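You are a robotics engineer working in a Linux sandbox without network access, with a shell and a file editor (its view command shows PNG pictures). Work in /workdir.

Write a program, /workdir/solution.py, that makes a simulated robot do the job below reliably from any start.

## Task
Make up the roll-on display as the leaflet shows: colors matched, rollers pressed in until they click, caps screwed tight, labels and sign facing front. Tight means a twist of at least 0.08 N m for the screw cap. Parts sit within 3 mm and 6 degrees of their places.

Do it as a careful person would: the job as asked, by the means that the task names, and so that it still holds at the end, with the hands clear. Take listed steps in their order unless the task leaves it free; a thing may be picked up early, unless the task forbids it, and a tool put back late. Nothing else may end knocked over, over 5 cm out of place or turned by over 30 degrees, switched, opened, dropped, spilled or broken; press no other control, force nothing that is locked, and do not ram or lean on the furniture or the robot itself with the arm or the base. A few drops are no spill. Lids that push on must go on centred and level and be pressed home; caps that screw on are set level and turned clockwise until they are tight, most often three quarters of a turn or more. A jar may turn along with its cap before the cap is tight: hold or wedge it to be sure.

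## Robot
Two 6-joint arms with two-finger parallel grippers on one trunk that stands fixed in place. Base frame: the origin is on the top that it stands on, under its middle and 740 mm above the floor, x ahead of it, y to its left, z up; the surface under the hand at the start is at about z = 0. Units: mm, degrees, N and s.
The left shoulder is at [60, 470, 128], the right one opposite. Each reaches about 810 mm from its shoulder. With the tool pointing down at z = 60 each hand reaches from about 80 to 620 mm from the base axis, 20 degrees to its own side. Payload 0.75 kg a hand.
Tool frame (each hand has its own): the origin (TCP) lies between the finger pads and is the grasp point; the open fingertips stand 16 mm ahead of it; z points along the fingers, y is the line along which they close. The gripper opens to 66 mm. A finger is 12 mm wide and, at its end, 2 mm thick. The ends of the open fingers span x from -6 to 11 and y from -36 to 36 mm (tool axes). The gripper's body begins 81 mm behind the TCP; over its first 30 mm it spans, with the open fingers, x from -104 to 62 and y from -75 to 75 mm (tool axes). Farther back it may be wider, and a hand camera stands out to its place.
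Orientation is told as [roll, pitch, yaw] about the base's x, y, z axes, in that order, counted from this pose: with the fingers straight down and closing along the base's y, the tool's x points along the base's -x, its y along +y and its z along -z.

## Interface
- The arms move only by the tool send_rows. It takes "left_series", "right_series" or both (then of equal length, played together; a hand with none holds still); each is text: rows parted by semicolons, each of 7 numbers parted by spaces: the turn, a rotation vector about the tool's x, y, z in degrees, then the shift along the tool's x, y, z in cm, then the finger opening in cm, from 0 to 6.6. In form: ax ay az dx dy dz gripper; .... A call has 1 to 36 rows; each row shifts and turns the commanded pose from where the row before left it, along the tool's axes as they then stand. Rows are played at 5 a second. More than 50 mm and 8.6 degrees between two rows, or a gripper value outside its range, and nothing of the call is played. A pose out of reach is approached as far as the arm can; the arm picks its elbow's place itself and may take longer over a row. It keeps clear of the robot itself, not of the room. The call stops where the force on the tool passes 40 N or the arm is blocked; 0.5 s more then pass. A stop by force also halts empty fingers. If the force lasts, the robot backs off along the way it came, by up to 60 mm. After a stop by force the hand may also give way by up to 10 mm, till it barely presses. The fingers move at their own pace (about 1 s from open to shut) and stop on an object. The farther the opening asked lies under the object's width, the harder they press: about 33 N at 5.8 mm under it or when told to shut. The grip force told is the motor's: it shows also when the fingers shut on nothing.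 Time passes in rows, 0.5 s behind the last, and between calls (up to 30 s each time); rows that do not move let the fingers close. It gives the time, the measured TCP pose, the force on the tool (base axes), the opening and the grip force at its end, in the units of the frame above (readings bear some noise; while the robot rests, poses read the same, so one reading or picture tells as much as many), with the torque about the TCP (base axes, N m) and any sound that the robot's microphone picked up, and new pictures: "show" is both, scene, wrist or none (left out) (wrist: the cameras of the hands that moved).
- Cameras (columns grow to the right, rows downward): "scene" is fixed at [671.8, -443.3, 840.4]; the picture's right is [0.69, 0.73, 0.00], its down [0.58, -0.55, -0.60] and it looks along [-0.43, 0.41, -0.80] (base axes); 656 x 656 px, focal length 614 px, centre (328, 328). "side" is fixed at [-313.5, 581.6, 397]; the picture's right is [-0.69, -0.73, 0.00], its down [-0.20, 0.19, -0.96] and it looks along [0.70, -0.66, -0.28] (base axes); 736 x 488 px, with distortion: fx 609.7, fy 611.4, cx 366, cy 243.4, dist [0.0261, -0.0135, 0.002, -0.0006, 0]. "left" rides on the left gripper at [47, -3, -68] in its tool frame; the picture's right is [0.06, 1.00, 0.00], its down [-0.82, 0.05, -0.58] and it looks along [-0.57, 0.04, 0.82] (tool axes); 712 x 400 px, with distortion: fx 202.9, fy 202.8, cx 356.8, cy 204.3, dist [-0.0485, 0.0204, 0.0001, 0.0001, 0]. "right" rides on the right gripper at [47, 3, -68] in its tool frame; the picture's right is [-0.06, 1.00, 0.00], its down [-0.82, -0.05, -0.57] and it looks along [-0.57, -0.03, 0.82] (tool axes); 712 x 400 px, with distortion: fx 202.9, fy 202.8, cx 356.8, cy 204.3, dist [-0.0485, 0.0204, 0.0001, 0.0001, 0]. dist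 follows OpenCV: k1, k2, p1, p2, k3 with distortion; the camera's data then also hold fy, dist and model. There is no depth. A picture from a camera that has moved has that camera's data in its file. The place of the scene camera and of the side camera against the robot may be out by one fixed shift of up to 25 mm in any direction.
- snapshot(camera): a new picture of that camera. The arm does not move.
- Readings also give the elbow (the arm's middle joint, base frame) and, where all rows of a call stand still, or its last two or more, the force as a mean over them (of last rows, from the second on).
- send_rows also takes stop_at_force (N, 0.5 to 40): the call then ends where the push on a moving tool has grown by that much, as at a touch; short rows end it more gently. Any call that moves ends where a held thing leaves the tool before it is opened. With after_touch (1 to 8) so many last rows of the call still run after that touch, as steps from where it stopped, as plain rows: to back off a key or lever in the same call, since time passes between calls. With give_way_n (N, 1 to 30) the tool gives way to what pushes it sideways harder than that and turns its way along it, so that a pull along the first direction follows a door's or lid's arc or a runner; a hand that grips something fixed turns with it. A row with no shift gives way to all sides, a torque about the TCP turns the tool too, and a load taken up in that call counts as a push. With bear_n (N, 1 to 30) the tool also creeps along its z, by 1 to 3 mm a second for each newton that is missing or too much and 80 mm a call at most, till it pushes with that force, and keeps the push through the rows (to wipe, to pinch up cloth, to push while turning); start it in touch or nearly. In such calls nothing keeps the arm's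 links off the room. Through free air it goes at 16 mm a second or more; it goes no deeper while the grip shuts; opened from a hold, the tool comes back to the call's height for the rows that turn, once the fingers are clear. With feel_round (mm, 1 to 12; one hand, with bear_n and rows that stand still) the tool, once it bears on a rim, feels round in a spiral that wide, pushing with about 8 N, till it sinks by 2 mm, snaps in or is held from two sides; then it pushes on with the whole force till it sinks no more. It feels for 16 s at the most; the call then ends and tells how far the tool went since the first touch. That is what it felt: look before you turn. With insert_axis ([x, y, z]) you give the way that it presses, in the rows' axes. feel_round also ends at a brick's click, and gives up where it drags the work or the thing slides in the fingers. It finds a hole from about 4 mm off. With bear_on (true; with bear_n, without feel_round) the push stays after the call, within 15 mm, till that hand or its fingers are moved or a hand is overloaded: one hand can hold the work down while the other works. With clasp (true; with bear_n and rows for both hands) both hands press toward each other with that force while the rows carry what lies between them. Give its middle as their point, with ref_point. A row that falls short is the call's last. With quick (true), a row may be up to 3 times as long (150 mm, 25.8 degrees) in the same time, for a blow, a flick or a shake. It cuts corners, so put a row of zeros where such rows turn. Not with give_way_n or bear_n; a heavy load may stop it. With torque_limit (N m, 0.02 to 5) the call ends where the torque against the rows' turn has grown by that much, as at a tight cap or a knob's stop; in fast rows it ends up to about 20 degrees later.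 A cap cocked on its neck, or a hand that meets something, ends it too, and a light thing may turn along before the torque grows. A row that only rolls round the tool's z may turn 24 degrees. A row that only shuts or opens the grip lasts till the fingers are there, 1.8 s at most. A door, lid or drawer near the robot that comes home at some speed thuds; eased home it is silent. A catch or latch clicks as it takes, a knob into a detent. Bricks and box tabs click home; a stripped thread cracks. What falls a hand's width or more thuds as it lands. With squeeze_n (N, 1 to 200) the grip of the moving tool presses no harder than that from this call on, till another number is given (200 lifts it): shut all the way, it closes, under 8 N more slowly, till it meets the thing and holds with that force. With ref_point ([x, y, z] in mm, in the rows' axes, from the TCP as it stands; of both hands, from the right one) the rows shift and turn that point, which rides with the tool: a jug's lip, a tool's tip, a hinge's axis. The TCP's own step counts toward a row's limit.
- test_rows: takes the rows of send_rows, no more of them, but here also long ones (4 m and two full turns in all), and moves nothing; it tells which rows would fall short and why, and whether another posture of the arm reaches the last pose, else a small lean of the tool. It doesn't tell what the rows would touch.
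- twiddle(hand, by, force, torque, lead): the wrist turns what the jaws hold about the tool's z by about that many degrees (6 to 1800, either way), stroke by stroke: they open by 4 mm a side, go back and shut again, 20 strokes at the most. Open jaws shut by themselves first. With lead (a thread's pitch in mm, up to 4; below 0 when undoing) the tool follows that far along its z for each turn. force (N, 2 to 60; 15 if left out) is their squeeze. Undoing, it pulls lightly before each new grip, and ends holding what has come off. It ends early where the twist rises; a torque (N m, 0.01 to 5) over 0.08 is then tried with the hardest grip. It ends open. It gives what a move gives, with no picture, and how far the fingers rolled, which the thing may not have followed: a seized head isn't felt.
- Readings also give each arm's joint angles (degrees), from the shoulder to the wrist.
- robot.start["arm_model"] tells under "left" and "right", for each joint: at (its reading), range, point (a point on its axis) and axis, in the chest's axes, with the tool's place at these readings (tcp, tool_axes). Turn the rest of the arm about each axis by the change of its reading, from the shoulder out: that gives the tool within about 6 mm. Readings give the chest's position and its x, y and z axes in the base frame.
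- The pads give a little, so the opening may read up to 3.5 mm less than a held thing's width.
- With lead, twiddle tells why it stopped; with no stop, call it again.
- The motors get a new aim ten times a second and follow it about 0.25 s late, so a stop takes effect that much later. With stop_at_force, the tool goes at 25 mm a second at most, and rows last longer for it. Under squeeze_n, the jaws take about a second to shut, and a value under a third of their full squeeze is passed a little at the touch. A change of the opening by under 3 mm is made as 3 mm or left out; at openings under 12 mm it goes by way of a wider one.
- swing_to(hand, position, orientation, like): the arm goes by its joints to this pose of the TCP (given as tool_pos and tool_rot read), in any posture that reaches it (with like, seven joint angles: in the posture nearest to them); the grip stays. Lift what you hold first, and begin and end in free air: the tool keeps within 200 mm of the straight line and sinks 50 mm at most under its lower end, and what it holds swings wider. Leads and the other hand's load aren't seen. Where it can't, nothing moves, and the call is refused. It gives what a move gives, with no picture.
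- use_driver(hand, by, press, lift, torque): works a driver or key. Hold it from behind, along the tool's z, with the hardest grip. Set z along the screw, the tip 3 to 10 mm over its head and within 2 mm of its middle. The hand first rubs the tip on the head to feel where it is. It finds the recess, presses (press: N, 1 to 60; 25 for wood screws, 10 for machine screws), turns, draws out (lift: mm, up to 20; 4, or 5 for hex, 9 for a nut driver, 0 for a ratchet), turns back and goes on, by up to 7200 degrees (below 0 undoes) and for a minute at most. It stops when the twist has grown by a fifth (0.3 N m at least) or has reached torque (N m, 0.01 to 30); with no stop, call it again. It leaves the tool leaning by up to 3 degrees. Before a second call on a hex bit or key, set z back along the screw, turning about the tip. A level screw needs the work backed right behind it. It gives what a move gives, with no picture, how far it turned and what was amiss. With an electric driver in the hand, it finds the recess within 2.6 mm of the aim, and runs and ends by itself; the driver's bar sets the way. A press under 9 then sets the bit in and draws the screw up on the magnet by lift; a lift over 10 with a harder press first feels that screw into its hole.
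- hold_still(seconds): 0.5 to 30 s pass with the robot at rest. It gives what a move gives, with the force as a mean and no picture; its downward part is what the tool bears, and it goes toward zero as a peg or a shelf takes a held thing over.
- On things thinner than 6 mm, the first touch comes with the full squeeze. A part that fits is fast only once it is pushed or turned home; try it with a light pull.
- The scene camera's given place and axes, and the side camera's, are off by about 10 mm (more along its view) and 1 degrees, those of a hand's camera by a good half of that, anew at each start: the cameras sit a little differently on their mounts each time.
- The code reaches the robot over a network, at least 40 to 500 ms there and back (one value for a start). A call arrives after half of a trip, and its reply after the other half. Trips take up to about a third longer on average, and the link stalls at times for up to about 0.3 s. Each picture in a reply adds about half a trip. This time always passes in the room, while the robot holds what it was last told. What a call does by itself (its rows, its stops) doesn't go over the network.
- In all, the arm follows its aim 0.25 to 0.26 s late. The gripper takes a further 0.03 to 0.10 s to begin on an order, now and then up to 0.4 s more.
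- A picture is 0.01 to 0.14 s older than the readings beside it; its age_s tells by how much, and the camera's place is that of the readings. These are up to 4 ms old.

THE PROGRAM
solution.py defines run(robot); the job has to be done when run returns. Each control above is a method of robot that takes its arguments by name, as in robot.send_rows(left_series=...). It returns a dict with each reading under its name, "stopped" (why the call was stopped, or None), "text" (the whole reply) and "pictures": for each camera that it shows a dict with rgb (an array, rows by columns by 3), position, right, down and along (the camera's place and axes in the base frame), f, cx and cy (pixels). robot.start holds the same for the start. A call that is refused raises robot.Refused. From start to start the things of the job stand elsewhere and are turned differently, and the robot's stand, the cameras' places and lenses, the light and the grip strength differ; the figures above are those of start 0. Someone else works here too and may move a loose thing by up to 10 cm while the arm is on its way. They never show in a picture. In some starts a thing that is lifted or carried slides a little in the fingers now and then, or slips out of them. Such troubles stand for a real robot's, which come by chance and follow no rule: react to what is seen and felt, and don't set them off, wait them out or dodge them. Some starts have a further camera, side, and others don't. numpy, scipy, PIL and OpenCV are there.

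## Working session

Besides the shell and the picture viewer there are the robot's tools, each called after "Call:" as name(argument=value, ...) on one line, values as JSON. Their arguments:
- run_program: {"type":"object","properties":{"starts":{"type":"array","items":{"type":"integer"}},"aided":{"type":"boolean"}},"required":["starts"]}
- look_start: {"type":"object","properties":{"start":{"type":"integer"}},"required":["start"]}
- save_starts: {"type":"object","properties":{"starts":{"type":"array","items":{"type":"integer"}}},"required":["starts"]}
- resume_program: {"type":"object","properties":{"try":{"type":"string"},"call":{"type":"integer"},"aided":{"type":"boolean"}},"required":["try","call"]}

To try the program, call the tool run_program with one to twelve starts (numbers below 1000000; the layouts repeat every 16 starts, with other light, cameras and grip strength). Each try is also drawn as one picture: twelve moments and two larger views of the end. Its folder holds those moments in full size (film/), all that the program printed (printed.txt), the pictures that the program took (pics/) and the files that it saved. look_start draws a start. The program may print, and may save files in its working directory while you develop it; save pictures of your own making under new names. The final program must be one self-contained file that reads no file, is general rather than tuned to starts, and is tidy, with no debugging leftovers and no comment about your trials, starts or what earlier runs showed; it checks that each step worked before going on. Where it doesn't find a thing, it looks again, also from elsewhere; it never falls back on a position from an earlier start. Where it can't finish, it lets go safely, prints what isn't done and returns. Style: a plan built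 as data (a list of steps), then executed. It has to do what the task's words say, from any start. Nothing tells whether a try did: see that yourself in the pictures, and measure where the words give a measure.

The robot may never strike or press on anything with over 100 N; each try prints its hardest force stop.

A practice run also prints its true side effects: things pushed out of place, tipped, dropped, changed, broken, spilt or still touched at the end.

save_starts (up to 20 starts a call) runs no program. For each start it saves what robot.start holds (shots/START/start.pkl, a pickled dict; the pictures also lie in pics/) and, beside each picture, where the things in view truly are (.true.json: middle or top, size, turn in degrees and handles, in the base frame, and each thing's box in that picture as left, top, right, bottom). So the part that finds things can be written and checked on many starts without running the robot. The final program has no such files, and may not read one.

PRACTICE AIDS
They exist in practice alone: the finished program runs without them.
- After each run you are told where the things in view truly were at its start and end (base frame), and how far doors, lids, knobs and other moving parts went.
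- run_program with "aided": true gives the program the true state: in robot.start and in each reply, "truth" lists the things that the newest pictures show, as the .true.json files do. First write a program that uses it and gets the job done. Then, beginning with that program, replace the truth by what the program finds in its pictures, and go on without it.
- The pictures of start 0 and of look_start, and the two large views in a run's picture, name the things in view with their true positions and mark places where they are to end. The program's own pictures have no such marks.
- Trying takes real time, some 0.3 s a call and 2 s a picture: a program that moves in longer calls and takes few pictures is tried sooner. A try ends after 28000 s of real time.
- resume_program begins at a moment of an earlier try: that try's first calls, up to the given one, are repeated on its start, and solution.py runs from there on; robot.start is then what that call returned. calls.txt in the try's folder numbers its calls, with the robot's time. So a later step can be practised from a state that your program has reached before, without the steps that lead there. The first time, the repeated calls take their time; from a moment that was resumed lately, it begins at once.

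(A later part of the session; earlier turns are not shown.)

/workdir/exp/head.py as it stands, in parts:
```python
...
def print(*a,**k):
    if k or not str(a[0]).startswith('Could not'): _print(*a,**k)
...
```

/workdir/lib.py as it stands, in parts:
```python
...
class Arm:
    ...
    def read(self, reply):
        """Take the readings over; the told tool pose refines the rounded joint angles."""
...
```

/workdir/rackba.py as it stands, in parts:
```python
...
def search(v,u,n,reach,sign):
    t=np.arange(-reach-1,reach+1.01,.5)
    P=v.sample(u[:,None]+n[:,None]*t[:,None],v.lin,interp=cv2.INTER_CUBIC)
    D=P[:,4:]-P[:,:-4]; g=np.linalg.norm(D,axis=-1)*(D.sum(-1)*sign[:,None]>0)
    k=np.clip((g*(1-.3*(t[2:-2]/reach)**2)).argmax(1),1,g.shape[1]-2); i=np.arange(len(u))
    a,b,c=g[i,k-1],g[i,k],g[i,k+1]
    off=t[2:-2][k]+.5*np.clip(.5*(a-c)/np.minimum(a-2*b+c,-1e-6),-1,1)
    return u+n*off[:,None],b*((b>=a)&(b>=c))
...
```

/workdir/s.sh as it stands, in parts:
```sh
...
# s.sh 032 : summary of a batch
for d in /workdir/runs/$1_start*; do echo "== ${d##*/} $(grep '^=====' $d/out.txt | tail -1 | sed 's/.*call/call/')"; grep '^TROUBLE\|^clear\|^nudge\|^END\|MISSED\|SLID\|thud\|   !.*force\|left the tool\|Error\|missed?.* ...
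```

```bash
cd /workdir && cat > t13.py <<'E'
import glob,re,numpy as np
for f in sorted(glob.glob('runs/037_start*/out.txt')):
    L=open(f).read().splitlines(); out=[]
    for i,l in enumerate(L):
        if l.startswith('plan') and 'bottle' in l:
            r=[]
            for m in L[i+1:i+9]:
                if m.startswith('  refit'): r.append('/'.join(m.split()[-2:]))
                if m.startswith('  at') or m.startswith('TROUBLE'): break
            out.append(l.split()[1][:3]+' '+re.search(r'tilts \[(-?\d+)',l)[1]+': '+' '.join(r))
    print(f.split('/')[1][4:],' | '.join(out))
E
timeout 60 python3 t13.py; grep -n "def measure_silhouette" -A22 src/*.py | cut -d- -f3- ; grep -n "def by_hue" -A22 src/20_view.py;  grep -n "def shaded" -A16 src/20_view.py
```

```text
start16 lav 0: 11/0.27 | ros 15: 41/0.92 35/0.93 | ora 0: 26/0.88 23/0.92 | lem 15: 35/0.88 28/0.9 | min 29: 34/0.93 37/0.96 | jun 0: 37/0.8 38/0.9 | jun 0: 25/0.45 27/0.64 | lav 0: 36/0.76 39/0.84
start17 lav 15: 34/0.93 32/0.92 | ros 0: 40/0.83 40/0.89 | ora 0: 36/0.86 28/0.89 | lem 15: 29/0.92 42/0.92 | min 0: 38/0.84 36/0.9 | min 0: 30/0.77 26/0.83 | jun 0: 38/0.83 36/0.9 | jun 0: 32/0.67 34/0.78
start18 lav 0: 26/0.82 39/0.86 | ros 45: 26/0.94 30/0.94 | ora 0: 36/0.9 31/0.91 | lem 30: 24/0.89 24/0.89 | min 30: 39/0.94 34/0.93 | jun 0: 33/0.89 32/0.9 | jun 0: 33/0.72 31/0.82
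start19 lav 0: 36/0.75 32/0.86 | ros 15: 39/0.93 32/0.94 | ora 30: 28/0.95 22/0.93 | lem 15: 20/0.86 13/0.87 | lem 0: 42/0.86 32/0.89 | min 15: 39/0.9 32/0.92 | jun 0: 31/0.76 28/0.85 | jun 15: 40/0.86 29/0.86
start20 lav 0: 35/0.88 | ros 0: 40/0.85 41/0.88 | ora 0: 33/0.9 33/0.9 | lem 30: 35/0.89 30/0.92 | min 45: 29/0.92 40/0.93 | jun 15: 37/0.91 34/0.95 | jun 0: 39/0.82 36/0.89 | lav 0: 28/0.87 27/0.87 | lem -15: 33/0.92 35/0.93 | lem 60: 37/0.91 39/0.82
start21 lav 0: 34/0.68 28/0.77 | ros 15: 39/0.92 41/0.93 | ora 30: 38/0.93 35/0.93 | lem 0: 38/0.83 34/0.86 | lem 0: 33/0.84 29/0.9 | min 1: 25/0.65 23/0.68 | min 0: 25/0.76 28/0.85 | jun 30: 22/0.88 24/0.87
start22 lav 0: 0/0.6 | ros 0: 0/0.49 | ora 0: 30/0.81 32/0.84 | lem 30: 31/0.89 29/0.9 | min 30: 41/0.94 39/0.96 | jun 15: 31/0.89 22/0.92 | jun 0: 39/0.84 34/0.89 | lav -1: 0/0.57 | ros 0: 41/0.79 41/0.87 | lav 0: 38/0.73 44/0.84
start23 lav 14: 42/0.83 42/0.9 | ros 15: 41/0.92 39/0.95 | ora 15: 28/0.9 27/0.91 | ora 0: 33/0.88 31/0.93 | lem 30: 32/0.9 36/0.9 | lem 0: 38/0.87 32/0.89 | min 0: 22/0.71 25/0.75 | jun 30: 35/0.9 41/0.88 | jun 30: 30/0.88 30/0.87
start24 lav 15: 36/0.92 35/0.92 | ros 0: 35/0.89 37/0.91 | ora 15: 29/0.85 35/0.84 | lem 14: 38/0.88 26/0.89 | min 0: 27/0.76 36/0.84 | min 0: 33/0.84 31/0.86 | jun 0: 15/0.58 33/0.67 | jun 0: 29/0.83 32/0.89
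start29 lav 0: 28/0.91 37/0.93 | ros 15: 31/0.9 23/0.89 | ora 30: 21/0.88 19/0.91 | lem 0: 35/0.86 34/0.88 | min 15: 22/0.87 27/0.89 | min 0: 35/0.91 35/0.91 | jun 30: 34/0.95 29/0.95
start30 lav 0: 29/0.54 36/0.71 | ros 15: 42/0.9 37/0.95 | ora 30: 15/0.9 34/0.92 | lem 0: 37/0.83 27/0.87 | lem 0: 24/0.85 35/0.9 | min 30: 40/0.95 40/0.96 | min 30: 38/0.94 41/0.94 | jun 15: 35/0.86 38/0.93 | jun 15: 39/0.94 38/0.95
start31 lav 0: 35/0.75 39/0.87 | ros 0: 33/0.83 28/0.89 | ora 0: 31/0.89 28/0.92 | lem 15: 41/0.88 40/0.91 | min 30: 37/0.93 28/0.96 | min 30: 37/0.94 38/0.93 | jun 30: 34/0.85 38/0.85 | jun 30: 36/0.91 33/0.9
src/35_fixtures.py:50:def measure_silhouette(view, shape, T, reach):
    return measure_steps(view, T, shape.outline(apply(inv(T), view.eye)), reach)


def joined(*measures):
    return [np.vstack(column) for column in zip(*measures)]


def measure_holder(view, T, reach):
    eye = apply(inv(T), view.eye)
    near_half = HOLDER_BOX.copy()
    near_half[int(eye[0] < 0), 0] = 4 * np.sign(eye[0])
    return measure_steps(view, T, box_outline(near_half, eye), reach)


def measure_sign(view, T, reach):
    eye = apply(inv(T), view.eye)
    outline, ring = box_outline(SIGN_BOX, eye), Turned.ring(40)[:, [2, 0, 1]]
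    if unit(eye - SIGN_LOGO)[0] > -.3:
        return measure_steps(view, T, outline, min(reach, 4), False)
    outline[0][outline[0][:, 2] > SIGN_BOX[1, 2] - .1, 0] = SIGN_BOX[0, 0]  # the lit top edge may blend with the ground
    return joined(measure_steps(view, T, outline, min(reach, 4), False),
                  measure_steps(view, T, (SIGN_LOGO + LOGO_RADIUS * ring, np.cross(X, ring), ring), reach))
75:    def by_hue(self, color):
76-        """A copy in which a color also counts where it is dull with shade or washed out by light."""
77-        hue, saturation, value = channels(self.rgb)[3:]
78-        return self.recolored(np.any([((hue - low) % 360 < high - low) & (saturation > dullest) & (value > darkest)
79-                                      for low, high, dullest, darkest in HUES[color]], 0), color)
80-
81-    def shaded(self, point, color):
82-        """A copy in which all that is dark against the surroundings of a point counts as a color."""
83-        value = self.rgb.max(-1)
84-        around = self.project(point) + level_grid(*[np.arange(-60, 61, 4)] * 2, 0).reshape(-1, 3)[:, :2]
85-        return self.recolored(value < .55 * np.percentile(self.sample(value, around), 88), color)
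86-
87-    def distort(self, m):
88-        k1, k2, p1, p2, k3 = self.distortion
89-        x, y = m[..., 0], m[..., 1]
90-        r2 = np.minimum(x * x + y * y, 9)
91-        gain = 1 + r2 * (k1 + r2 * (k2 + r2 * k3))
92-        return np.stack([x * gain + 2 * p1 * x * y + p2 * (r2 + 2 * x * x),
93-                         y * gain + p1 * (r2 + 2 * y * y) + 2 * p2 * x * y], -1)
94-
95-    def project(self, points, camera=None):
96-        camera = self.camera if camera is None else camera
97-        local = (points - camera[:3, 3]) @ camera[:3, :3]
81:    def shaded(self, point, color):
82-        """A copy in which all that is dark against the surroundings of a point counts as a color."""
83-        value = self.rgb.max(-1)
84-        around = self.project(point) + level_grid(*[np.arange(-60, 61, 4)] * 2, 0).reshape(-1, 3)[:, :2]
85-        return self.recolored(value < .55 * np.percentile(self.sample(value, around), 88), color)
86-
87-    def distort(self, m):
88-        k1, k2, p1, p2, k3 = self.distortion
89-        x, y = m[..., 0], m[..., 1]
90-        r2 = np.minimum(x * x + y * y, 9)
91-        gain = 1 + r2 * (k1 + r2 * (k2 + r2 * k3))
92-        return np.stack([x * gain + 2 * p1 * x * y + p2 * (r2 + 2 * x * x),
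93-                         y * gain + p1 * (r2 + 2 * y * y) + 2 * p2 * x * y], -1)
94-
95-    def project(self, points, camera=None):
96-        camera = self.camera if camera is None else camera
97-        local = (points - camera[:3, 3]) @ camera[:3, :3]
```

```bash
cd /workdir && for s in 16 19; do echo "== $s"; grep -B8 -A8 'TROUBLE.*falls short' runs/037_start$s/out.txt | sed 's/np.float64//g; s/array//g; s/np\.//g; s/  */ /g' | cut -c1-160; done
```

```text
== 16
===== screw on the lavender cap call 861 wall 1070
 pic 180 call 864
locate rose cap 1 [((0.69), ([ 145.3, -363.3, 16.8]), False_), ((0.69), ([ 145.2, -363.5, 18.1]), False_)]
 pic 181 call 866
locate rose cap 2 [((0.8), ([ 145.5, -362.4, 16.5]), False_), ((0.8), ([ 145.6, -362.5, 16.6]), False_)]
end 1.77
plan rose cap right direct 3.79 grip 8 tilts [-30, -30] [351.7 58.7 72. ]
 ! 868 send_rows {'right hand out of reach, approached as far as the arm can': "row 13 (row 13: the arm would meet the robot's body; short by 5.0 mm and 6.0 deg
TROUBLE screw on the rose cap | the right arm falls short
 pic 182 call 874
locate orange cap 1 [((0.88), ([ 252.4, -261.6, 16.4]), False_), ((0.88), ([ 252.5, -261.6, 16.6]), False_)]
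end 3.47
plan orange cap right direct 1.41 grip 12 tilts [10, 10] [351.9 0.7 72. ]
 pic 183 call 877
 refit orange cap 65 0.92
 hover [-0.1 -0.1 -0. ] [-0.4 0.2 -0.4]
 pic 184 call 879
== 19
 refit orange cap 80 0.89
 hover [-0. 0. 0.] [-0.6 -0.6 -1. ]
 at [ 0.1 -0.1 -0.3] [ 0.1 0.6 -1.5] 17.2218070373915
 shut 25.0 33.1
 pic 197 call 1019
 held [(0.94), (0.97)] 41
 in hand [-0. 0.2 0.3] [-0.1 -0. -0.3] 25.0
 ! 1020 send_rows {'right hand out of reach, approached as far as the arm can': "row 15 (row 15: the arm can't take that pose from this posture; short by 5.0 mm
TROUBLE screw on the orange cap | the right arm falls short
 pic 198 call 1023
 held [(0.86), (0.92)] 48
 in hand [-0. 0.1 0.2] [ 0.3 -0.1 -0.1] 24.6
 touch 20.0 [ 0.1 -0.8 23.9] [-0.3 0.1 1.5]
 pic 199 call 1040
locate lemon cap 1 [((0.91), ([ 388.1, -505.4, 16.5]), False_), ((0.91), ([ 387.7, -505.2, 17. ]), False_)]
end 2.86
plan lemon cap right direct 1.08 grip 11 tilts [0, 0] [ 401.1 -105.8 72. ]
```

```bash
cd /workdir && cat src/10_base.py src/50_room.py
```

```text
"""Make up the roll-on display: bottles, roller plugs, caps and sign, in the leaflet's order.

Everything is found with the two hand cameras. The rack and the robot's own fingers serve to
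calibrate cameras and joints. The job is a list of steps (make_plan), each with its own check.
Lengths are in mm, angles in radians unless a name or comment says degrees.
"""
import collections
import contextlib
import copy
import itertools

import cv2
import numpy as np
from scipy.spatial.transform import Rotation

DEG = np.pi / 180
X, Y, Z = np.eye(3)


class Trouble(Exception):
    """A step did not go as planned."""


class NoWay(Trouble):
    """No grip, way or viewpoint was found that fits among the things around."""


# ---------------------------------------------------------------------------- geometry

def rot(vector):
    vector = np.array(vector, float)
    return Rotation.from_rotvec(vector.reshape(-1, 3)).as_matrix().reshape(vector.shape + (3,))


def pose(turn=np.eye(3), place=(0, 0, 0)):
    turn, place = np.asarray(turn, float), np.asarray(place, float)
    T = np.zeros(np.broadcast_shapes(turn.shape[:-2], place.shape[:-1]) + (4, 4))
    T[..., :3, :3], T[..., :3, 3], T[..., 3, 3] = turn, place, 1
    return T


def shift(x=0.0, y=0.0, z=0.0):
    return pose(place=(x, y, z))


def spin(axis, angle):
    return pose(rot(np.multiply.outer(angle, axis)))


def standing(x, y, yaw=0.0, z=0.0):
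    return pose(rot(Z * yaw), (x, y, z))


def inv(T):
    return np.linalg.inv(T)


def exp6(v):
    return pose(rot(v[..., :3]), v[..., 3:6])


def log6(T):
    return np.concatenate([Rotation.from_matrix(T[..., :3, :3]).as_rotvec(), T[..., :3, 3]], -1)


def apply(T, points):
    return np.asarray(points, float) @ np.swapaxes(T[..., :3, :3], -1, -2) + (
        T[:3, 3] if T.ndim == 2 else T[..., None, :3, 3])


def norm(v):
    return np.linalg.norm(v, axis=-1)


def unit(v):
    return v / (norm(v)[..., None] + 1e-12)


def dot(a, b):
    return (a * b).sum(-1)


def angle_between(a, b):
    return np.arccos(np.clip(dot(unit(a), unit(b)), -1, 1))


def yaw_of(T):
    return np.arctan2(T[1, 0], T[0, 0])


def wrap(angle):
    return (angle + np.pi) % (2 * np.pi) - np.pi


def level_grid(xs, ys, z):
    return np.stack(np.broadcast_arrays(xs[:, None], ys, z), -1).astype(float)


def solve(misfit, start, scale, soft=1.0, rounds=6):
    """Robust Gauss-Newton: the best values, their misfit and their information matrix."""
    v, steps = np.array(start, float), np.diag(np.asarray(scale, float) * 1e-3)
    for _ in range(rounds):
        r = misfit(v)
        J, change = np.stack([misfit(v + step) - r for step in steps], 1) * 1e3, np.zeros(len(v))
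        for _ in range(6):
            weighted = J / np.sqrt(1 + ((r + J @ change) / soft) ** 2)[:, None]
            change = -np.linalg.solve(weighted.T @ J + 1e-6 * np.eye(len(v)), weighted.T @ r)
        v += change * scale
        if np.abs(change).max() < .02:
            break
    return v, misfit(v), weighted.T @ J / np.outer(scale, scale)


POSE_SCALE = np.array([.01] * 3 + [1.0] * 3)


# ---------------------------------------------------------------------------- kinematics

AXES = np.array([Z, Y, Y, Z, Y, Z])
LINKS = np.array([[0, 0, 0], [0, 0, 0], [59.55, 0, 300], [0, 0, 200], [0, 0, 100], [0, 0, 104.75]])
FLANGE, WRIST, FOREARM = 95.0, 199.75, 300.0
UPPER_ARM, CRANK = np.hypot(59.55, 300), np.arctan2(59.55, 300)
JOINT_LOW = np.array([-150, -90, 21, -165, -92, -171]) * DEG
JOINT_HIGH = np.array([150, 66, 168, 165, 120, 171]) * DEG
JOINT_WEIGHTS = np.array([2, 2, 2, .5, .7, .3])
FINGERS_DOWN = np.diag([-1.0, 1.0, -1.0])


def link_frames(shoulder, q):
    """Frames of the six links and of the tool, for one set of joint angles or many."""
    T, frames = pose(place=shoulder), []
    for j in range(6):
        T = T @ pose(rot(q[..., j, None] * AXES[j]), LINKS[j])
        frames.append(T)
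    return np.stack(frames + [T @ shift(z=FLANGE)], -3)


def jacobian(frames):
    axes = np.einsum('jab,jb->ja', frames[:6, :3, :3], AXES)
    return np.vstack([axes.T, np.cross(axes, frames[6, :3, 3] - frames[:6, :3, 3]).T])


def joint_angles(shoulder, T, near=None):
    """Elbow-up joint angles for tool poses; NaN where the wrist is out of reach."""
    wrist = T[..., :3, 3] - WRIST * T[..., :3, 2] - shoulder
    waist, out = np.arctan2(wrist[..., 1], wrist[..., 0]), norm(wrist[..., :2])
    cosine = (dot(wrist, wrist) - UPPER_ARM ** 2 - FOREARM ** 2) / (2 * UPPER_ARM * FOREARM)
    bend = np.arccos(np.clip(cosine, -1, 1))
    lean = np.arctan2(out, wrist[..., 2]) - np.arctan2(
        FOREARM * np.sin(bend), UPPER_ARM + FOREARM * np.cos(bend))
    M = (spin(Y, -lean - bend) @ spin(Z, -waist) @ T)[..., :3, :3]
    roll = np.arctan2(M[..., 1, 2], M[..., 0, 2])
    side = np.where(np.cos(roll - (0 if near is None else near[..., 3])) < 0, -1, 1)
    q = np.stack([waist, lean - CRANK, bend + CRANK,
                  np.arctan2(side * M[..., 1, 2], side * M[..., 0, 2]),
                  side * np.arccos(np.clip(M[..., 2, 2], -1, 1)),
                  np.arctan2(side * M[..., 2, 1], -side * M[..., 2, 0])], -1)
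    if near is not None:
        q = near + wrap(q - near)
    return np.where((np.abs(cosine) <= 1)[..., None], q, np.nan)


def tool_pose(place, yaw=0.0, tilt=0.0, roll=0.0):
    """Fingers down, turned by yaw; tilt swings the fingertips away from the camera's side."""
    return pose(rot(Z * yaw) @ rot(-Y * tilt) @ rot(X * roll) @ FINGERS_DOWN, place)


# ---------------------------------------------------------------------------- clearance

def block(T, low, high, rounding=0.0):
    """An obstacle: a box in a frame, its upright edges rounded."""
    return T @ pose(place=np.add(low, high) / 2), np.subtract(high, low) / 2, rounding


def corners(blocks, margin):
    signs = np.array(list(itertools.product((1, -1), repeat=3)))
    return np.vstack([apply(T, signs * (half + margin)) for T, half, _ in blocks])


def hand_balls(opening):
    """Balls (x, y, z, radius) that cover the hand; those of its body include a margin."""
    slices = ((15, -2, 8.5, 1.3, 1.3), (9, -4.3, 9.8, 3, 2.4), (2, -6.8, 11.2, 4.8, 3.5),
              (-8, -10.5, 13.3, 7.5, 5.2), (-21, -15, 16, 11, 7.5), (-36, -22, 27, 14, 11),
              (-52, -29, 36, 15, 14), (-70, -30, 37, 17, 16))
    fingers = [(x, s * (opening / 2 + y), z, r) for z, low, high, y, r in slices
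               for x in np.linspace(low + r, high - r, 3) for s in (1, -1)]
    body = [(x, y, -96, 22) for x in (-30, -4, 21, 47) for y in (-60, -30, 0, 30, 60)]
    return np.array(fingers + body + [(47, 0, -73, 18), (-77, 0, -108, 35), (-50, 0, -125, 35),
                                      (0, 0, -140, 45), (0, 0, -200, 50)], float)


def clearance(balls, obstacles):
    """Least gap between the obstacles and each set of balls."""
    flat = balls.reshape(-1, 4)
    gaps = np.full(len(flat), 60.0)
    for T, half, rounding in obstacles:
        local = np.abs((flat[:, :3] - T[:3, 3]) @ T[:3, :3]) - half
        near = np.flatnonzero((local[:, 0] < 110) & (local[:, 1] < 110) & (local[:, 2] < 110))
        level, upright = local[near, :2] + rounding, local[near, 2]
        level = norm(np.maximum(level, 0)) + np.minimum(level.max(1), 0) - rounding
        gap = np.hypot(np.maximum(level, 0), np.maximum(upright, 0)) + np.minimum(np.maximum(level, upright), 0)
        gaps[near] = np.minimum(gaps[near], gap - flat[near, 3])
    return gaps.reshape(balls.shape[:-1]).min(-1)


def carried(T, balls):
    places = apply(T, balls[:, :3])
    return np.concatenate([places, np.broadcast_to(balls[:, 3:], places.shape[:-1] + (1,))], -1)


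def arm_clearance(arm, q, opening, obstacles, load=None):
    """Least gap of arm, hand and load (balls in the tool's frame) for each set of joint angles."""
    frames = arm.frames(q)
    hand = carried(frames[..., 6, :, :], hand_balls(opening) if load is None
                   else np.vstack([hand_balls(opening), load]))
    links = np.concatenate([
        carried(frames[..., 1, :, :], np.array([(0, 0, 200, 55), (0, 0, 300, 60.0)])),
        carried(frames[..., 2, :, :], np.array([(0, 0, z, 50.0) for z in (0, 80, 160, 240)]))], -2)
    return np.min([clearance(hand, obstacles), clearance(links, obstacles), base_gap(arm, frames[..., 6, :, :]) + 6], 0)


def base_gap(arm, tools):
    """About how far the hand is from where the robot won't let it near the arm's own base."""
    spheres = np.array([(x, s * y, z, r) for x, y, z, r in ((-4, 28, -109, 173.0), (2, 35, -21, 138.0)) for s in (1, -1)])
    places = apply(tools, spheres[:, :3]) - arm.shoulder * [1, 1, 0]
    return (np.hypot(norm(places[..., :2]), np.maximum(places[..., 2] - 41, 0)) - spheres[:, 3]).min(-1)


def grow_route(arm, start, goal, clear):
    """Joint path found by growing trees of clear moves from both ends; None if they don't meet."""
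    rng, trees = np.random.default_rng(), [[[start]], [[goal]]]
    low = np.maximum(np.minimum(start, goal) - 35 * DEG, JOINT_LOW + 3 * DEG)
    high = np.minimum(np.maximum(start, goal) + 35 * DEG, JOINT_HIGH - 3 * DEG)
    samples = rng.uniform(low, high, (1500, 6))
    for turn, wanted in enumerate(samples[arm.fk(samples)[:, 2, 3] > 150]):
        branches = []
        for tree, most in ((trees[turn % 2], rng.uniform(5, 30) * DEG), (trees[1 - turn % 2], np.inf)):
            branch = min(tree, key=lambda branch: norm((branch[-1] - wanted) * JOINT_WEIGHTS))
            wanted = branch[-1] + (wanted - branch[-1]) * min(most / norm(wanted - branch[-1]), 1)
            if not clear([branch[-1], wanted]):
                break
            tree.append(branch + [wanted])
            branches.insert(0 if turn % 2 else len(branches), tree[-1])
        else:
            route, rest = [start], branches[0][1:] + branches[1][-2::-1]
            while rest:
                far = next((k for k in range(len(rest) - 1, 0, -1) if clear([route[-1], rest[k]])), 0)
                route, rest = route + [rest[far]], rest[far + 1:]
            return route
    return None


def find_route(arm, start, goal, opening, obstacles, risks=(), load=None, level=None, thorough=True):
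    """Joint path to a goal: direct where that is clear, else by lifted waypoints, else any.

    It also leaves out the risks where it can. level is a tool direction that is to stay upright.
    Near its ends the path need not be clearer than they are.
    """
    def lifted(q, height):
        return arm.ik(shift(z=height) @ arm.fk(q), q)

    def between(height, out):
        middle = (start + goal) / 2
        T = arm.fk(middle)
        if level is not None:
            up = T[:3, :3] @ level
            T[:3, :3] = rot(unit(np.cross(up, Z)) * angle_between(up, Z)) @ T[:3, :3]
        T[:3, 3] = (arm.shoulder + (T[:3, 3] - arm.shoulder) * out) * [1, 1, 0] + height * Z
        return arm.ik(T, middle)

    def clear(points, things, wanted, slope):
        path = np.vstack([start, goal] + [np.linspace(a, b, int(np.abs(b - a).max() / (2 * DEG)) + 2)
                                          for a, b in zip(points, points[1:])])
        tools = arm.fk(path)
        if level is not None and (tools[:, 2, :3] @ level).min() < np.cos(25 * DEG):
            return False
        gaps = arm_clearance(arm, path, opening, things, load)
        ends, away = gaps[:2, None] - 1, norm(tools[:, :3, 3] - tools[:2, None, :3, 3])
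        ramps = np.maximum(ends + slope * away, np.minimum(ends + .15 * away, 2))
        return (gaps >= np.minimum(wanted, ramps.min(0))).all()

    starts, goals = ([[]] + [[lifted(q, h)] for h in (35, 80, 140)] for q in (start, goal))
    middles = [[]] + [[between(height, out)] for height in (170, 240, 310) for out in (1, .8)]
    routes = [np.array([start, *a, *b, *c, goal]) for a in starts for b in middles for c in goals]
    routes = sorted((r for r in routes if (r[1:-1, 2] > JOINT_LOW[2] + 5 * DEG).all() and not np.isnan(r).any()),
                    key=lambda r: norm(np.diff(r, axis=0) * JOINT_WEIGHTS).sum())
    for risks, wanted, slope in ((list(risks), 18, .15), ([], 18, .15), ([], 9, .04), ([], 3, 0)):
        for route in routes:
            if (not risks or clear(route, risks, 5, .1)) and clear(route, obstacles, wanted, slope):
                return list(route[1:])
        if thorough and wanted < 10:
            route = grow_route(arm, start, goal, lambda points: clear(points, obstacles, wanted, slope))
            note('GROWN', wanted, route and len(route)) #D
            if route:
                return route[1:]
    raise NoWay(f'no clear way for the {arm.name} arm')
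```

```bash
cd /workdir && cat src/60_scene.py
```

```text
# ---------------------------------------------------------------------------- the workplace

BOXES = {'bottle': (((-15, -15, 0), (15, 15, 64), 2), ((-10, -10, 64), (10, 10, 76), 10)),
         'plug': (((-9.4, -9.4, 0), (9.4, 9.4, 27), 9.4),),
         'cap': (((-13.5, -13.5, 0), (13.5, 13.5, 34), 13.5),),
         'sign': ((*SIGN_BOX, 0),)}
TABLE, POST = ((-500, -900, -100), (900, 900, 0)), ((-70, -55, 0), (55, 55, 900), 50)
WALL, SILL = ((-500, -900, 0), (900, -610, 900)), ((-500, -900, 280), (900, -585, 900))
SLIDE = 14.0  # room left under a carried part, which may slide in the fingers
SURVEY = ((410, 380, 12, 25), (280, 380, 0, 45), (140, 210, -10, 66), (150, 40, -10, 66),
          (280, 130, 0, 66), (410, 130, 12, 66))
SECOND_SURVEY = ((340, 470, 10, 66), (470, 260, 15, 66), (330, 230, 0, 66), (160, 300, -20, 66),
                 (70, 170, -20, 66), (250, 20, 0, 66), (400, 20, 20, 66))
RACK_VIEWS = ((0, 90, 150, 0, 0, 0), (-10, 80, 160, -70, 0, 0), (-70, 40, 170, 0, 30, 0),
              (-40, 90, 170, -60, 30, 0), (-120, 40, 140, -45, 50, 0), (-20, 150, 180, -20, 0, -25),
              (-20, 100, 170, 0, 0, 20), (-30, 130, 170, 170, -15, 0))


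class Part:
    """A part of the display, and what is known about it."""

    def __init__(self, kind, color=None):
        self.kind, self.color = kind, color
        self.name = kind if color is None else f'{COLORS[color]} {kind}'
        self.pose, self.views, self.failed_at = None, [], []
        self.missed, self.seated = True, False

    @property
    def middle(self):
        return apply(self.pose, Z * BOXES[self.kind][-1][1][2] / 2)

    def blocks(self, T=None):
        return [block(self.pose if T is None else T, *box) for box in BOXES[self.kind]]

    def balls(self):
        if self.kind == 'sign':
            return np.array([(0, y, z, 6.0) for y in np.linspace(-51, 51, 8) for z in np.linspace(4, 136, 9)])
        radius = SHAPES[self.kind].radius + 3 * (self.kind == 'bottle')
        heights = np.linspace(radius * .8, SHAPES[self.kind].height - radius * .8, 4)
        return np.array([(0, 0, z, radius) for z in heights])


class Workplace:
    """The arms and everything on the table: finds things, and moves the arms clear of them."""

    def __init__(self, robot):
        self.robot, self.arms = robot, [Arm(robot, name) for name in ('left', 'right')]
        self.rack = self.leaflet = self.holder = None
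        self.parts = {(kind, color): Part(kind, color) for kind in SHAPES for color in range(6)}
        self.sign, self.calibrated = Part('sign'), False
        self.last_eyes = collections.deque([np.zeros(3)], 8)

    def everything(self):
        return [*self.parts.values(), self.sign]

    def lying_about(self):
        held = [arm.held for arm in self.arms]
        return [part for part in self.everything() if part.pose is not None and part not in held]

    @property
    def slot(self):
        """Where the sign belongs."""
        return self.rack @ shift(SLOT_X, 0, SLOT_FLOOR)

    def seat(self, part):
        """Where a plug or a cap belongs on its bottle."""
        return self.parts['bottle', part.color].pose @ shift(z=SEATS[part.kind])

    def on_bottle(self, part):
        return (part.pose is not None and part.kind in SEATS and self.parts['bottle', part.color].seated
                and norm(part.pose[:3, 3] - self.seat(part)[:3, 3]) < 7 and part.pose[2, 2] > np.cos(8 * DEG))

    def ground(self, points):
        x, y = np.moveaxis(apply(inv(self.rack), points)[..., :2], -1, 0)
        pocket = (np.abs(x) < POCKET_HALF) & (np.abs(y[..., None] - POCKET_Y).min(-1) < POCKET_HALF)
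        return np.select([pocket, (x > RACK_FRONT) & (x < RACK_BACK) & (np.abs(y) < RACK_HALF),
                          (np.abs(x - STRIP_X) < 20) & (np.abs(y) < 153)], [POCKET_FLOOR, RACK_TOP, STRIP_TOP], 0.0)

    def fixtures(self):
        things = [block(pose(), *box) for box in (TABLE, WALL, SILL, POST)]
        margin = 0 if self.calibrated else 30
        if not self.calibrated:
            things.append(block(pose(), (40, -560, 0), (620, 560, 90 if self.holder is not None else 160)))
        if self.leaflet is None:
            leaflet, half = standing(410 if self.rack is None else self.rack[0, 3] + 100, -60), 330
        else:
            leaflet, half = self.leaflet, LEAFLET_HALF + 12 + margin
        things.append(block(leaflet @ spin(Y, LEAFLET_LEAN), (-5 - margin, -half, -20), (120, half, LEAFLET_LENGTH + 5)))
        if self.holder is not None:
            things.append(block(self.holder, *HOLDER_BOX))
            if not self.calibrated:
                things.append(block(self.holder, (-35, -85, 0), (35, 85, 160)))
        if self.calibrated:
            ends = np.r_[RACK_HALF, np.c_[POCKET_Y + POCKET_HALF, POCKET_Y - POCKET_HALF].ravel(), -RACK_HALF]
            boxes = [((-20, low, 0), (20, high, RACK_TOP)) for high, low in ends.reshape(-1, 2)] + [
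                ((RACK_FRONT, -RACK_HALF, 0), (-POCKET_HALF, RACK_HALF, RACK_TOP)),
                ((POCKET_HALF, -RACK_HALF, 0), (RACK_BACK, RACK_HALF, RACK_TOP)),
                ((-14, -RACK_HALF - 22, 0), (14, RACK_HALF + 22, POCKET_FLOOR - 2)),
                ((STRIP_X - 21, -155, 0), (STRIP_X + 21, 155, STRIP_TOP))]
            things += [block(self.rack, *box) for box in boxes]
        return things

    def obstacles(self, arm=None, without=()):
        """Fixtures and parts, and with an arm given also the other arm."""
        things = self.fixtures() + [b for part in self.lying_about() if part not in without for b in part.blocks()]
        for other in self.arms:
            if arm not in (None, other):
                frames = other.frames(other.q)
                things += [block(frames[1], (-50, -55, 0), (70, 55, 340)), block(frames[2], (-50, -50, -50), (50, 50, 320)),
                           block(frames[6], (-110, -80, -240), (70, 80, -60)), block(frames[6], (-30, -60, -60), (35, 60, 20))]
                if other.held:
                    things += other.held.blocks(frames[6] @ other.grasp)
        return things

    def risks(self):
        """Where a loose thing would be in the way if someone had moved it unseen."""
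        loose = [part for part in self.lying_about() if not part.seated]
        return [block(standing(*part.middle[:2]), (-125, -125, -200), (125, 125, 2 * part.middle[2] + 4), 125)
                for part in loose]

    # ------------------------------------------------------------------------ moving in free air

    @staticmethod
    def carrying_route(arm, start, goal, part, grasp, opening, things, thorough=True):
        load = carried(grasp, part.balls())
        load = np.vstack([load, carried(pose(place=-SLIDE * arm.fk(start)[2, :3]), load)])
        upright = part.kind in ('bottle', 'sign') and all((arm.fk(end) @ grasp)[2, 2] > .95 for end in (start, goal))
        return find_route(arm, start, goal, opening, things, (), load, grasp[:3, 2] if upright else None, thorough)

    def travel(self, arm, q):
        """Bring an arm, with what it holds, to joint angles by a clear way."""
        things = self.obstacles(arm)
        if arm.held:
            arm.follow(self.carrying_route(arm, arm.q, q, arm.held, arm.grasp, arm.opening, things), 22)
        else:
            arm.follow(find_route(arm, arm.q, q, max(arm.grip, arm.opening), things, self.risks()), 35)

    def try_to_go(self, arm, T):
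        """Go to a pose, or to one a little higher or nearer; tells whether that was possible."""
        inward = unit((arm.shoulder - T[:3, 3]) * [1, 1, 0])
        poses = pose(place=[inward * d + Z * h for h in (0, 30, 60) for d in (0, 20, 45, 80)]) @ T
        for q in arm.ik(poses):
            if not np.isnan(q).any() and arm_clearance(arm, q, OPEN, self.obstacles(arm)) > 5:
                try:
                    self.travel(arm, q)
                    return True
                except NoWay:
                    continue
        return False

    def park(self, arm):
        if norm(arm.tool[:3, 3] - arm.parked[:3, 3]) > 20:
            self.travel(arm, arm.ik(arm.parked))

    def make_room(self, arm):
        for other in self.arms:
            if other is not arm and not other.held:
                self.park(other)

    # ------------------------------------------------------------------------ looking

    def prepare(self, view):
        """Keep the rack's color patches from being taken for parts."""
        for color, y in enumerate(POCKET_Y):
            view.hide(apply(self.rack, [(PATCH_X + a, y + b, RACK_TOP) for a in (-9, 9) for b in (-24, 24)]), color)
        return view

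    def in_sight(self, eyes, point, things):
        rays = point + np.linspace(.02, .75, 50)[:, None] * (eyes[..., None, :] - point)
        return clearance(np.concatenate([rays, np.ones_like(rays[..., :1])], -1), things) > 0

    def look(self, arm):
        """Take a picture, and note which loose parts it misses at their places."""
        view = self.prepare(arm.look())
        for part in self.lying_about():
            if part.kind in SHAPES and not (part.seated or part.missed) and norm(part.middle - view.eye) < 300:
                score, pixels = overlap(view, part.kind, part.color, part.pose)
                around = part.middle + np.array([X, -X, Y, -Y, Z]) * 8
                if pixels > 80 and score < .03 and (view.classes_of(around) != HIDDEN).all():
                    things = self.obstacles(arm, [part]) + (arm.held.blocks(arm.tool @ arm.grasp) if arm.held else [])
                    part.missed = all(self.in_sight(view.eye, point, things) for point in around)
                    note('missed?', part.name, part.missed) #D
        return view

    def look_at(self, point, wish, without=(), arms=None, distances=(125, 165, 215, 290)):
        """A picture of a point, from the direction that costs least by wish(directions to the eye).

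        Places that were looked from just before are avoided.
        """
        azimuth, slant, distance = (grid.ravel() for grid in np.meshgrid(
            np.arange(0, 360, 20) * DEG, np.array([8, 25, 42, 58, 72]) * DEG, np.array(distances, float)))
        turns = spin(Z, azimuth) @ spin(Y, 12 * DEG - slant) @ pose(FINGERS_DOWN)
        towards = apply(spin(Z, azimuth) @ spin(Y, -slant), [Z])[:, 0]
        eyes, options = point + towards * distance[:, None], []
        free = self.in_sight(eyes, point, self.obstacles(without=without))
        repeats = (norm(eyes[:, None] - np.array(self.last_eyes)) < 40).sum(1)
        for arm in arms or self.arms:
            tools = pose(place=eyes) @ turns @ pose(place=-arm.mount[:3, 3])
            q = arm.ik(tools)
            good = free & ~np.isnan(q).any(1)
            gaps = arm_clearance(arm, q[good], OPEN, self.obstacles(arm if arms else None))
            costs = (wish(towards[good]) + (distance[good] / 150) ** 1.5 + 2.5 * repeats[good] + .4 * posture_cost(q[good]) + .12 * norm(q[good] - arm.q)
                     + np.maximum(125 - tools[good, 2, 3], 0) / 30 + np.where(gaps < 15, np.inf, 12 / np.maximum(gaps, 1)))
            options += [(cost, arm, joints) for cost, joints in zip(costs, q[good]) if np.isfinite(cost)]
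        for _, arm, q in sorted(options, key=lambda option: option[0])[:8]:
            self.make_room(arm)
            self.last_eyes.append((arm.fk(q) @ arm.mount)[:3, 3])
            try:
                arm.grip = OPEN if arm_clearance(arm, arm.q, OPEN, self.obstacles(arm)) > 3 else arm.grip
                self.travel(arm, q)
                return self.look(arm)
            except NoWay:
                continue
        raise NoWay('there is no place to look from')

    def survey(self, arm, stations, look):
        self.make_room(arm)
        views = []
        for x, y, tilt, opening in stations:
            if self.try_to_go(arm, tool_pose((x, y * arm.side, 235), 0, tilt * DEG)):
                arm.grip = opening if not self.calibrated else OPEN
                arm.fingers(arm.grip)
                views.append(look(arm))
        return views

    # ------------------------------------------------------------------------ finding

    def find_fixtures(self, views):
        for view in views:
            view.update()
            self.prepare(view)
        self.leaflet = find_leaflet(views, self.rack)
        self.find_sign(views)

    def find_sign(self, views):
        def free(points):
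            off_rack = (np.abs(apply(inv(self.rack), points)[..., :2] - (10, 0)) > (55, 185)).any(-1)
            return off_rack & (points[..., 0] > 200) & (points[..., 0] < 600)

        self.holder = find_holder(views, free)
        if self.holder is not None:
            self.sign.pose, self.sign.missed = self.holder @ shift(z=SIGN_FOOT), False

    def set_up(self):
        """Calibrate both arms at the rack, and find the fixtures and the parts."""
        def sight(new):
            views.extend(new)
            for view in new:
                view.update()
                rough = spot_rack(view)
                exact = rough and camera_from_rack(view, rough[1], (8, 4, 2.5, 2))
                if exact:
                    sightings.append((view, *exact))
                    self.rack = rough[0] if self.rack is None else self.rack

        views, sightings, finger_views = [], [], []
        for stations in (SURVEY, SECOND_SURVEY):
            for arm in self.arms:
                new = self.survey(arm, stations, Arm.look)
                finger_views += new if stations is SURVEY else []
                fit_mount(arm, [view for view in finger_views if view.arm is arm])
                sight(new)
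            if sightings:
                self.rack = calibrate(self.arms, self.rack, sightings, finger_views)
                self.find_fixtures(views)
                if self.holder is not None and self.leaflet is not None:
                    break
        if not sightings:
            raise Trouble('the rack is not to be seen')
        for arm in self.arms[::-1]:
            self.make_room(arm)
            for x, y, z, *angles in RACK_VIEWS:
                yaw, tilt, roll = np.multiply(angles, (arm.side, 1, arm.side)) * DEG
                place = (self.rack[0, 3] + x, y * arm.side + min(self.rack[1, 3], 0) * (arm.side < 0) / 2, z)
                if self.try_to_go(arm, tool_pose(place, yaw, tilt, roll)):
                    sight([arm.look()])
        if min(sum(view.arm is arm for view, *_ in sightings) for arm in self.arms) < 4:
            raise Trouble('the rack was seen too seldom to calibrate the arms')
        self.rack = calibrate(self.arms, self.rack, sightings, finger_views)
        self.find_fixtures(views)
        self.calibrated = True
        note('cal', [sum(view.arm is arm for view, *_ in sightings) for arm in self.arms], self.rack[:2, 3], [a.offsets / DEG for a in self.arms]) #D
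        self.find_parts(views, list(self.parts.values()))
        self.find_missed()

    def may_lie(self, part, place):
        """Whether a place is on the table and not taken by a known thing of the part's color."""
        known = [other.middle for other in self.lying_about()
                 if other is not part and other.color == part.color and not other.missed]
        at_leaflet = self.leaflet is not None and (apply(inv(self.leaflet), place)[0] > 0
                                                   and abs(apply(inv(self.leaflet), place)[1]) < LEAFLET_HALF)
        return (-60 < place[0] < 680 and abs(place[1]) < 610 and not at_leaflet
                and all(norm((place - other)[:2]) > 19 for other in known))

    def search_seat(self, views, part):
        """Scores and poses of a plug or cap if it sat loosely on its bottle, level or askew."""
        if part.kind not in SEATS or not self.parts['bottle', part.color].seated:
            return []
        kind, color, found = 'head' if part.kind == 'plug' else part.kind, part.color, []
        pivot = self.parts['bottle', color].pose @ shift(z=NECK.height)
        near = best_views(views, kind, color, self.seat(part) @ shift(z=2), 3)
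        for axis in [0 * X, *Turned.ring(6)] if near else []:
            askew = norm(axis)
            T = pivot @ spin(axis, 18 * DEG) @ inv(pivot) @ self.seat(part) @ shift(z=2.5 + 3 * askew)
            T, count = fit_part(near, kind, color, T, IN_RACK * ([60, 60, 1, .7, .7, 2] if askew else 1), pivot)
            if count > 15:
                found.append((agreement(views, kind, color, T) - .05 * askew, T))
        return sorted(found, key=lambda f: -f[0])

    def find_parts(self, views, wanted, least=.45):
        """Look for parts in views; those of one color can't share a place."""
        def apart(choice):
            places = [middle_of(part.kind, T)[:2] for part, (_, T) in zip(group, choice) if T is not None]
            return all(norm(a - b) > 19 for a, b in itertools.combinations(places, 2))

        for known, view in itertools.product(self.lying_about(), views):
            if known.kind in SHAPES and not known.seated and known not in wanted:
                view.hide(corners(known.blocks()[:1], 1.5), known.color)
        for color in range(6):
            group = [part for part in wanted if part.color == color]
            options = [search_part(views, part.kind, color, self.ground, lambda place: self.may_lie(part, place))
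                       + self.search_seat(views, part) + [(least, None)] for part in group]
            best = max(filter(apart, itertools.product(*options)), key=lambda choice: sum(c[0] for c in choice))
            for part, (score, T) in zip(group, best):
                if T is not None:
                    part.pose, part.missed, part.views = T, False, best_views(views, part.kind, color, T, 6)
                note('find', part.name, round(score, 2), None if T is None else (part.middle, is_lying(T))) #D

    def find_missed(self):
        """Look for the parts whose places are unknown: near the last place, then everywhere."""
        def missed():
            return [part for part in self.parts.values() if part.missed]

        views = []
        for part in missed():
            if part.pose is not None and part.missed:
                place = np.r_[part.middle[:2], 110 if abs(apply(inv(self.rack), part.middle)[0]) < 45 else 35]
                for direction in (X, -X):
                    with contextlib.suppress(NoWay):
                        views.append(self.look_at(place, lambda d: 3 * angle_between(d, Z + .3 * direction), [part],
                                                  distances=(295 - place[2], 345 - place[2])))
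                if views:
                    self.find_parts(views, missed(), .55)
        for stations, arm in itertools.product((SECOND_SURVEY, SURVEY), self.arms):
            if missed():
                views += self.survey(arm, stations, self.look)
                self.find_parts(views, missed(), .5)
        for y in (-130, 0, 130) * bool(missed()):
            with contextlib.suppress(NoWay):
                views.append(self.look_at(apply(self.rack, (25, y, RACK_TOP)), lambda d: 6 * angle_between(d, Z + X / 4),
                                          self.everything(), distances=(190, 230)))
        if missed():
            self.find_parts(views, missed(), .5)
        for part in missed():
            part.pose, part.missed = None, False


def posture_cost(q):
    """Grows toward the joints' limits and toward a straight wrist or elbow."""
    room = np.minimum(q - JOINT_LOW, JOINT_HIGH - q) / DEG
    return ((np.maximum(1 - room / 12, 0) ** 2).sum(-1) + 3 * np.maximum(1 - np.abs(q[..., 4]) / (25 * DEG), 0) ** 2
            + 3 * np.maximum(1 - (q[..., 2] - JOINT_LOW[2]) / (22 * DEG), 0) ** 2
            + .15 * np.abs(q[..., 3]) + .04 * q[..., 5] ** 2)
```

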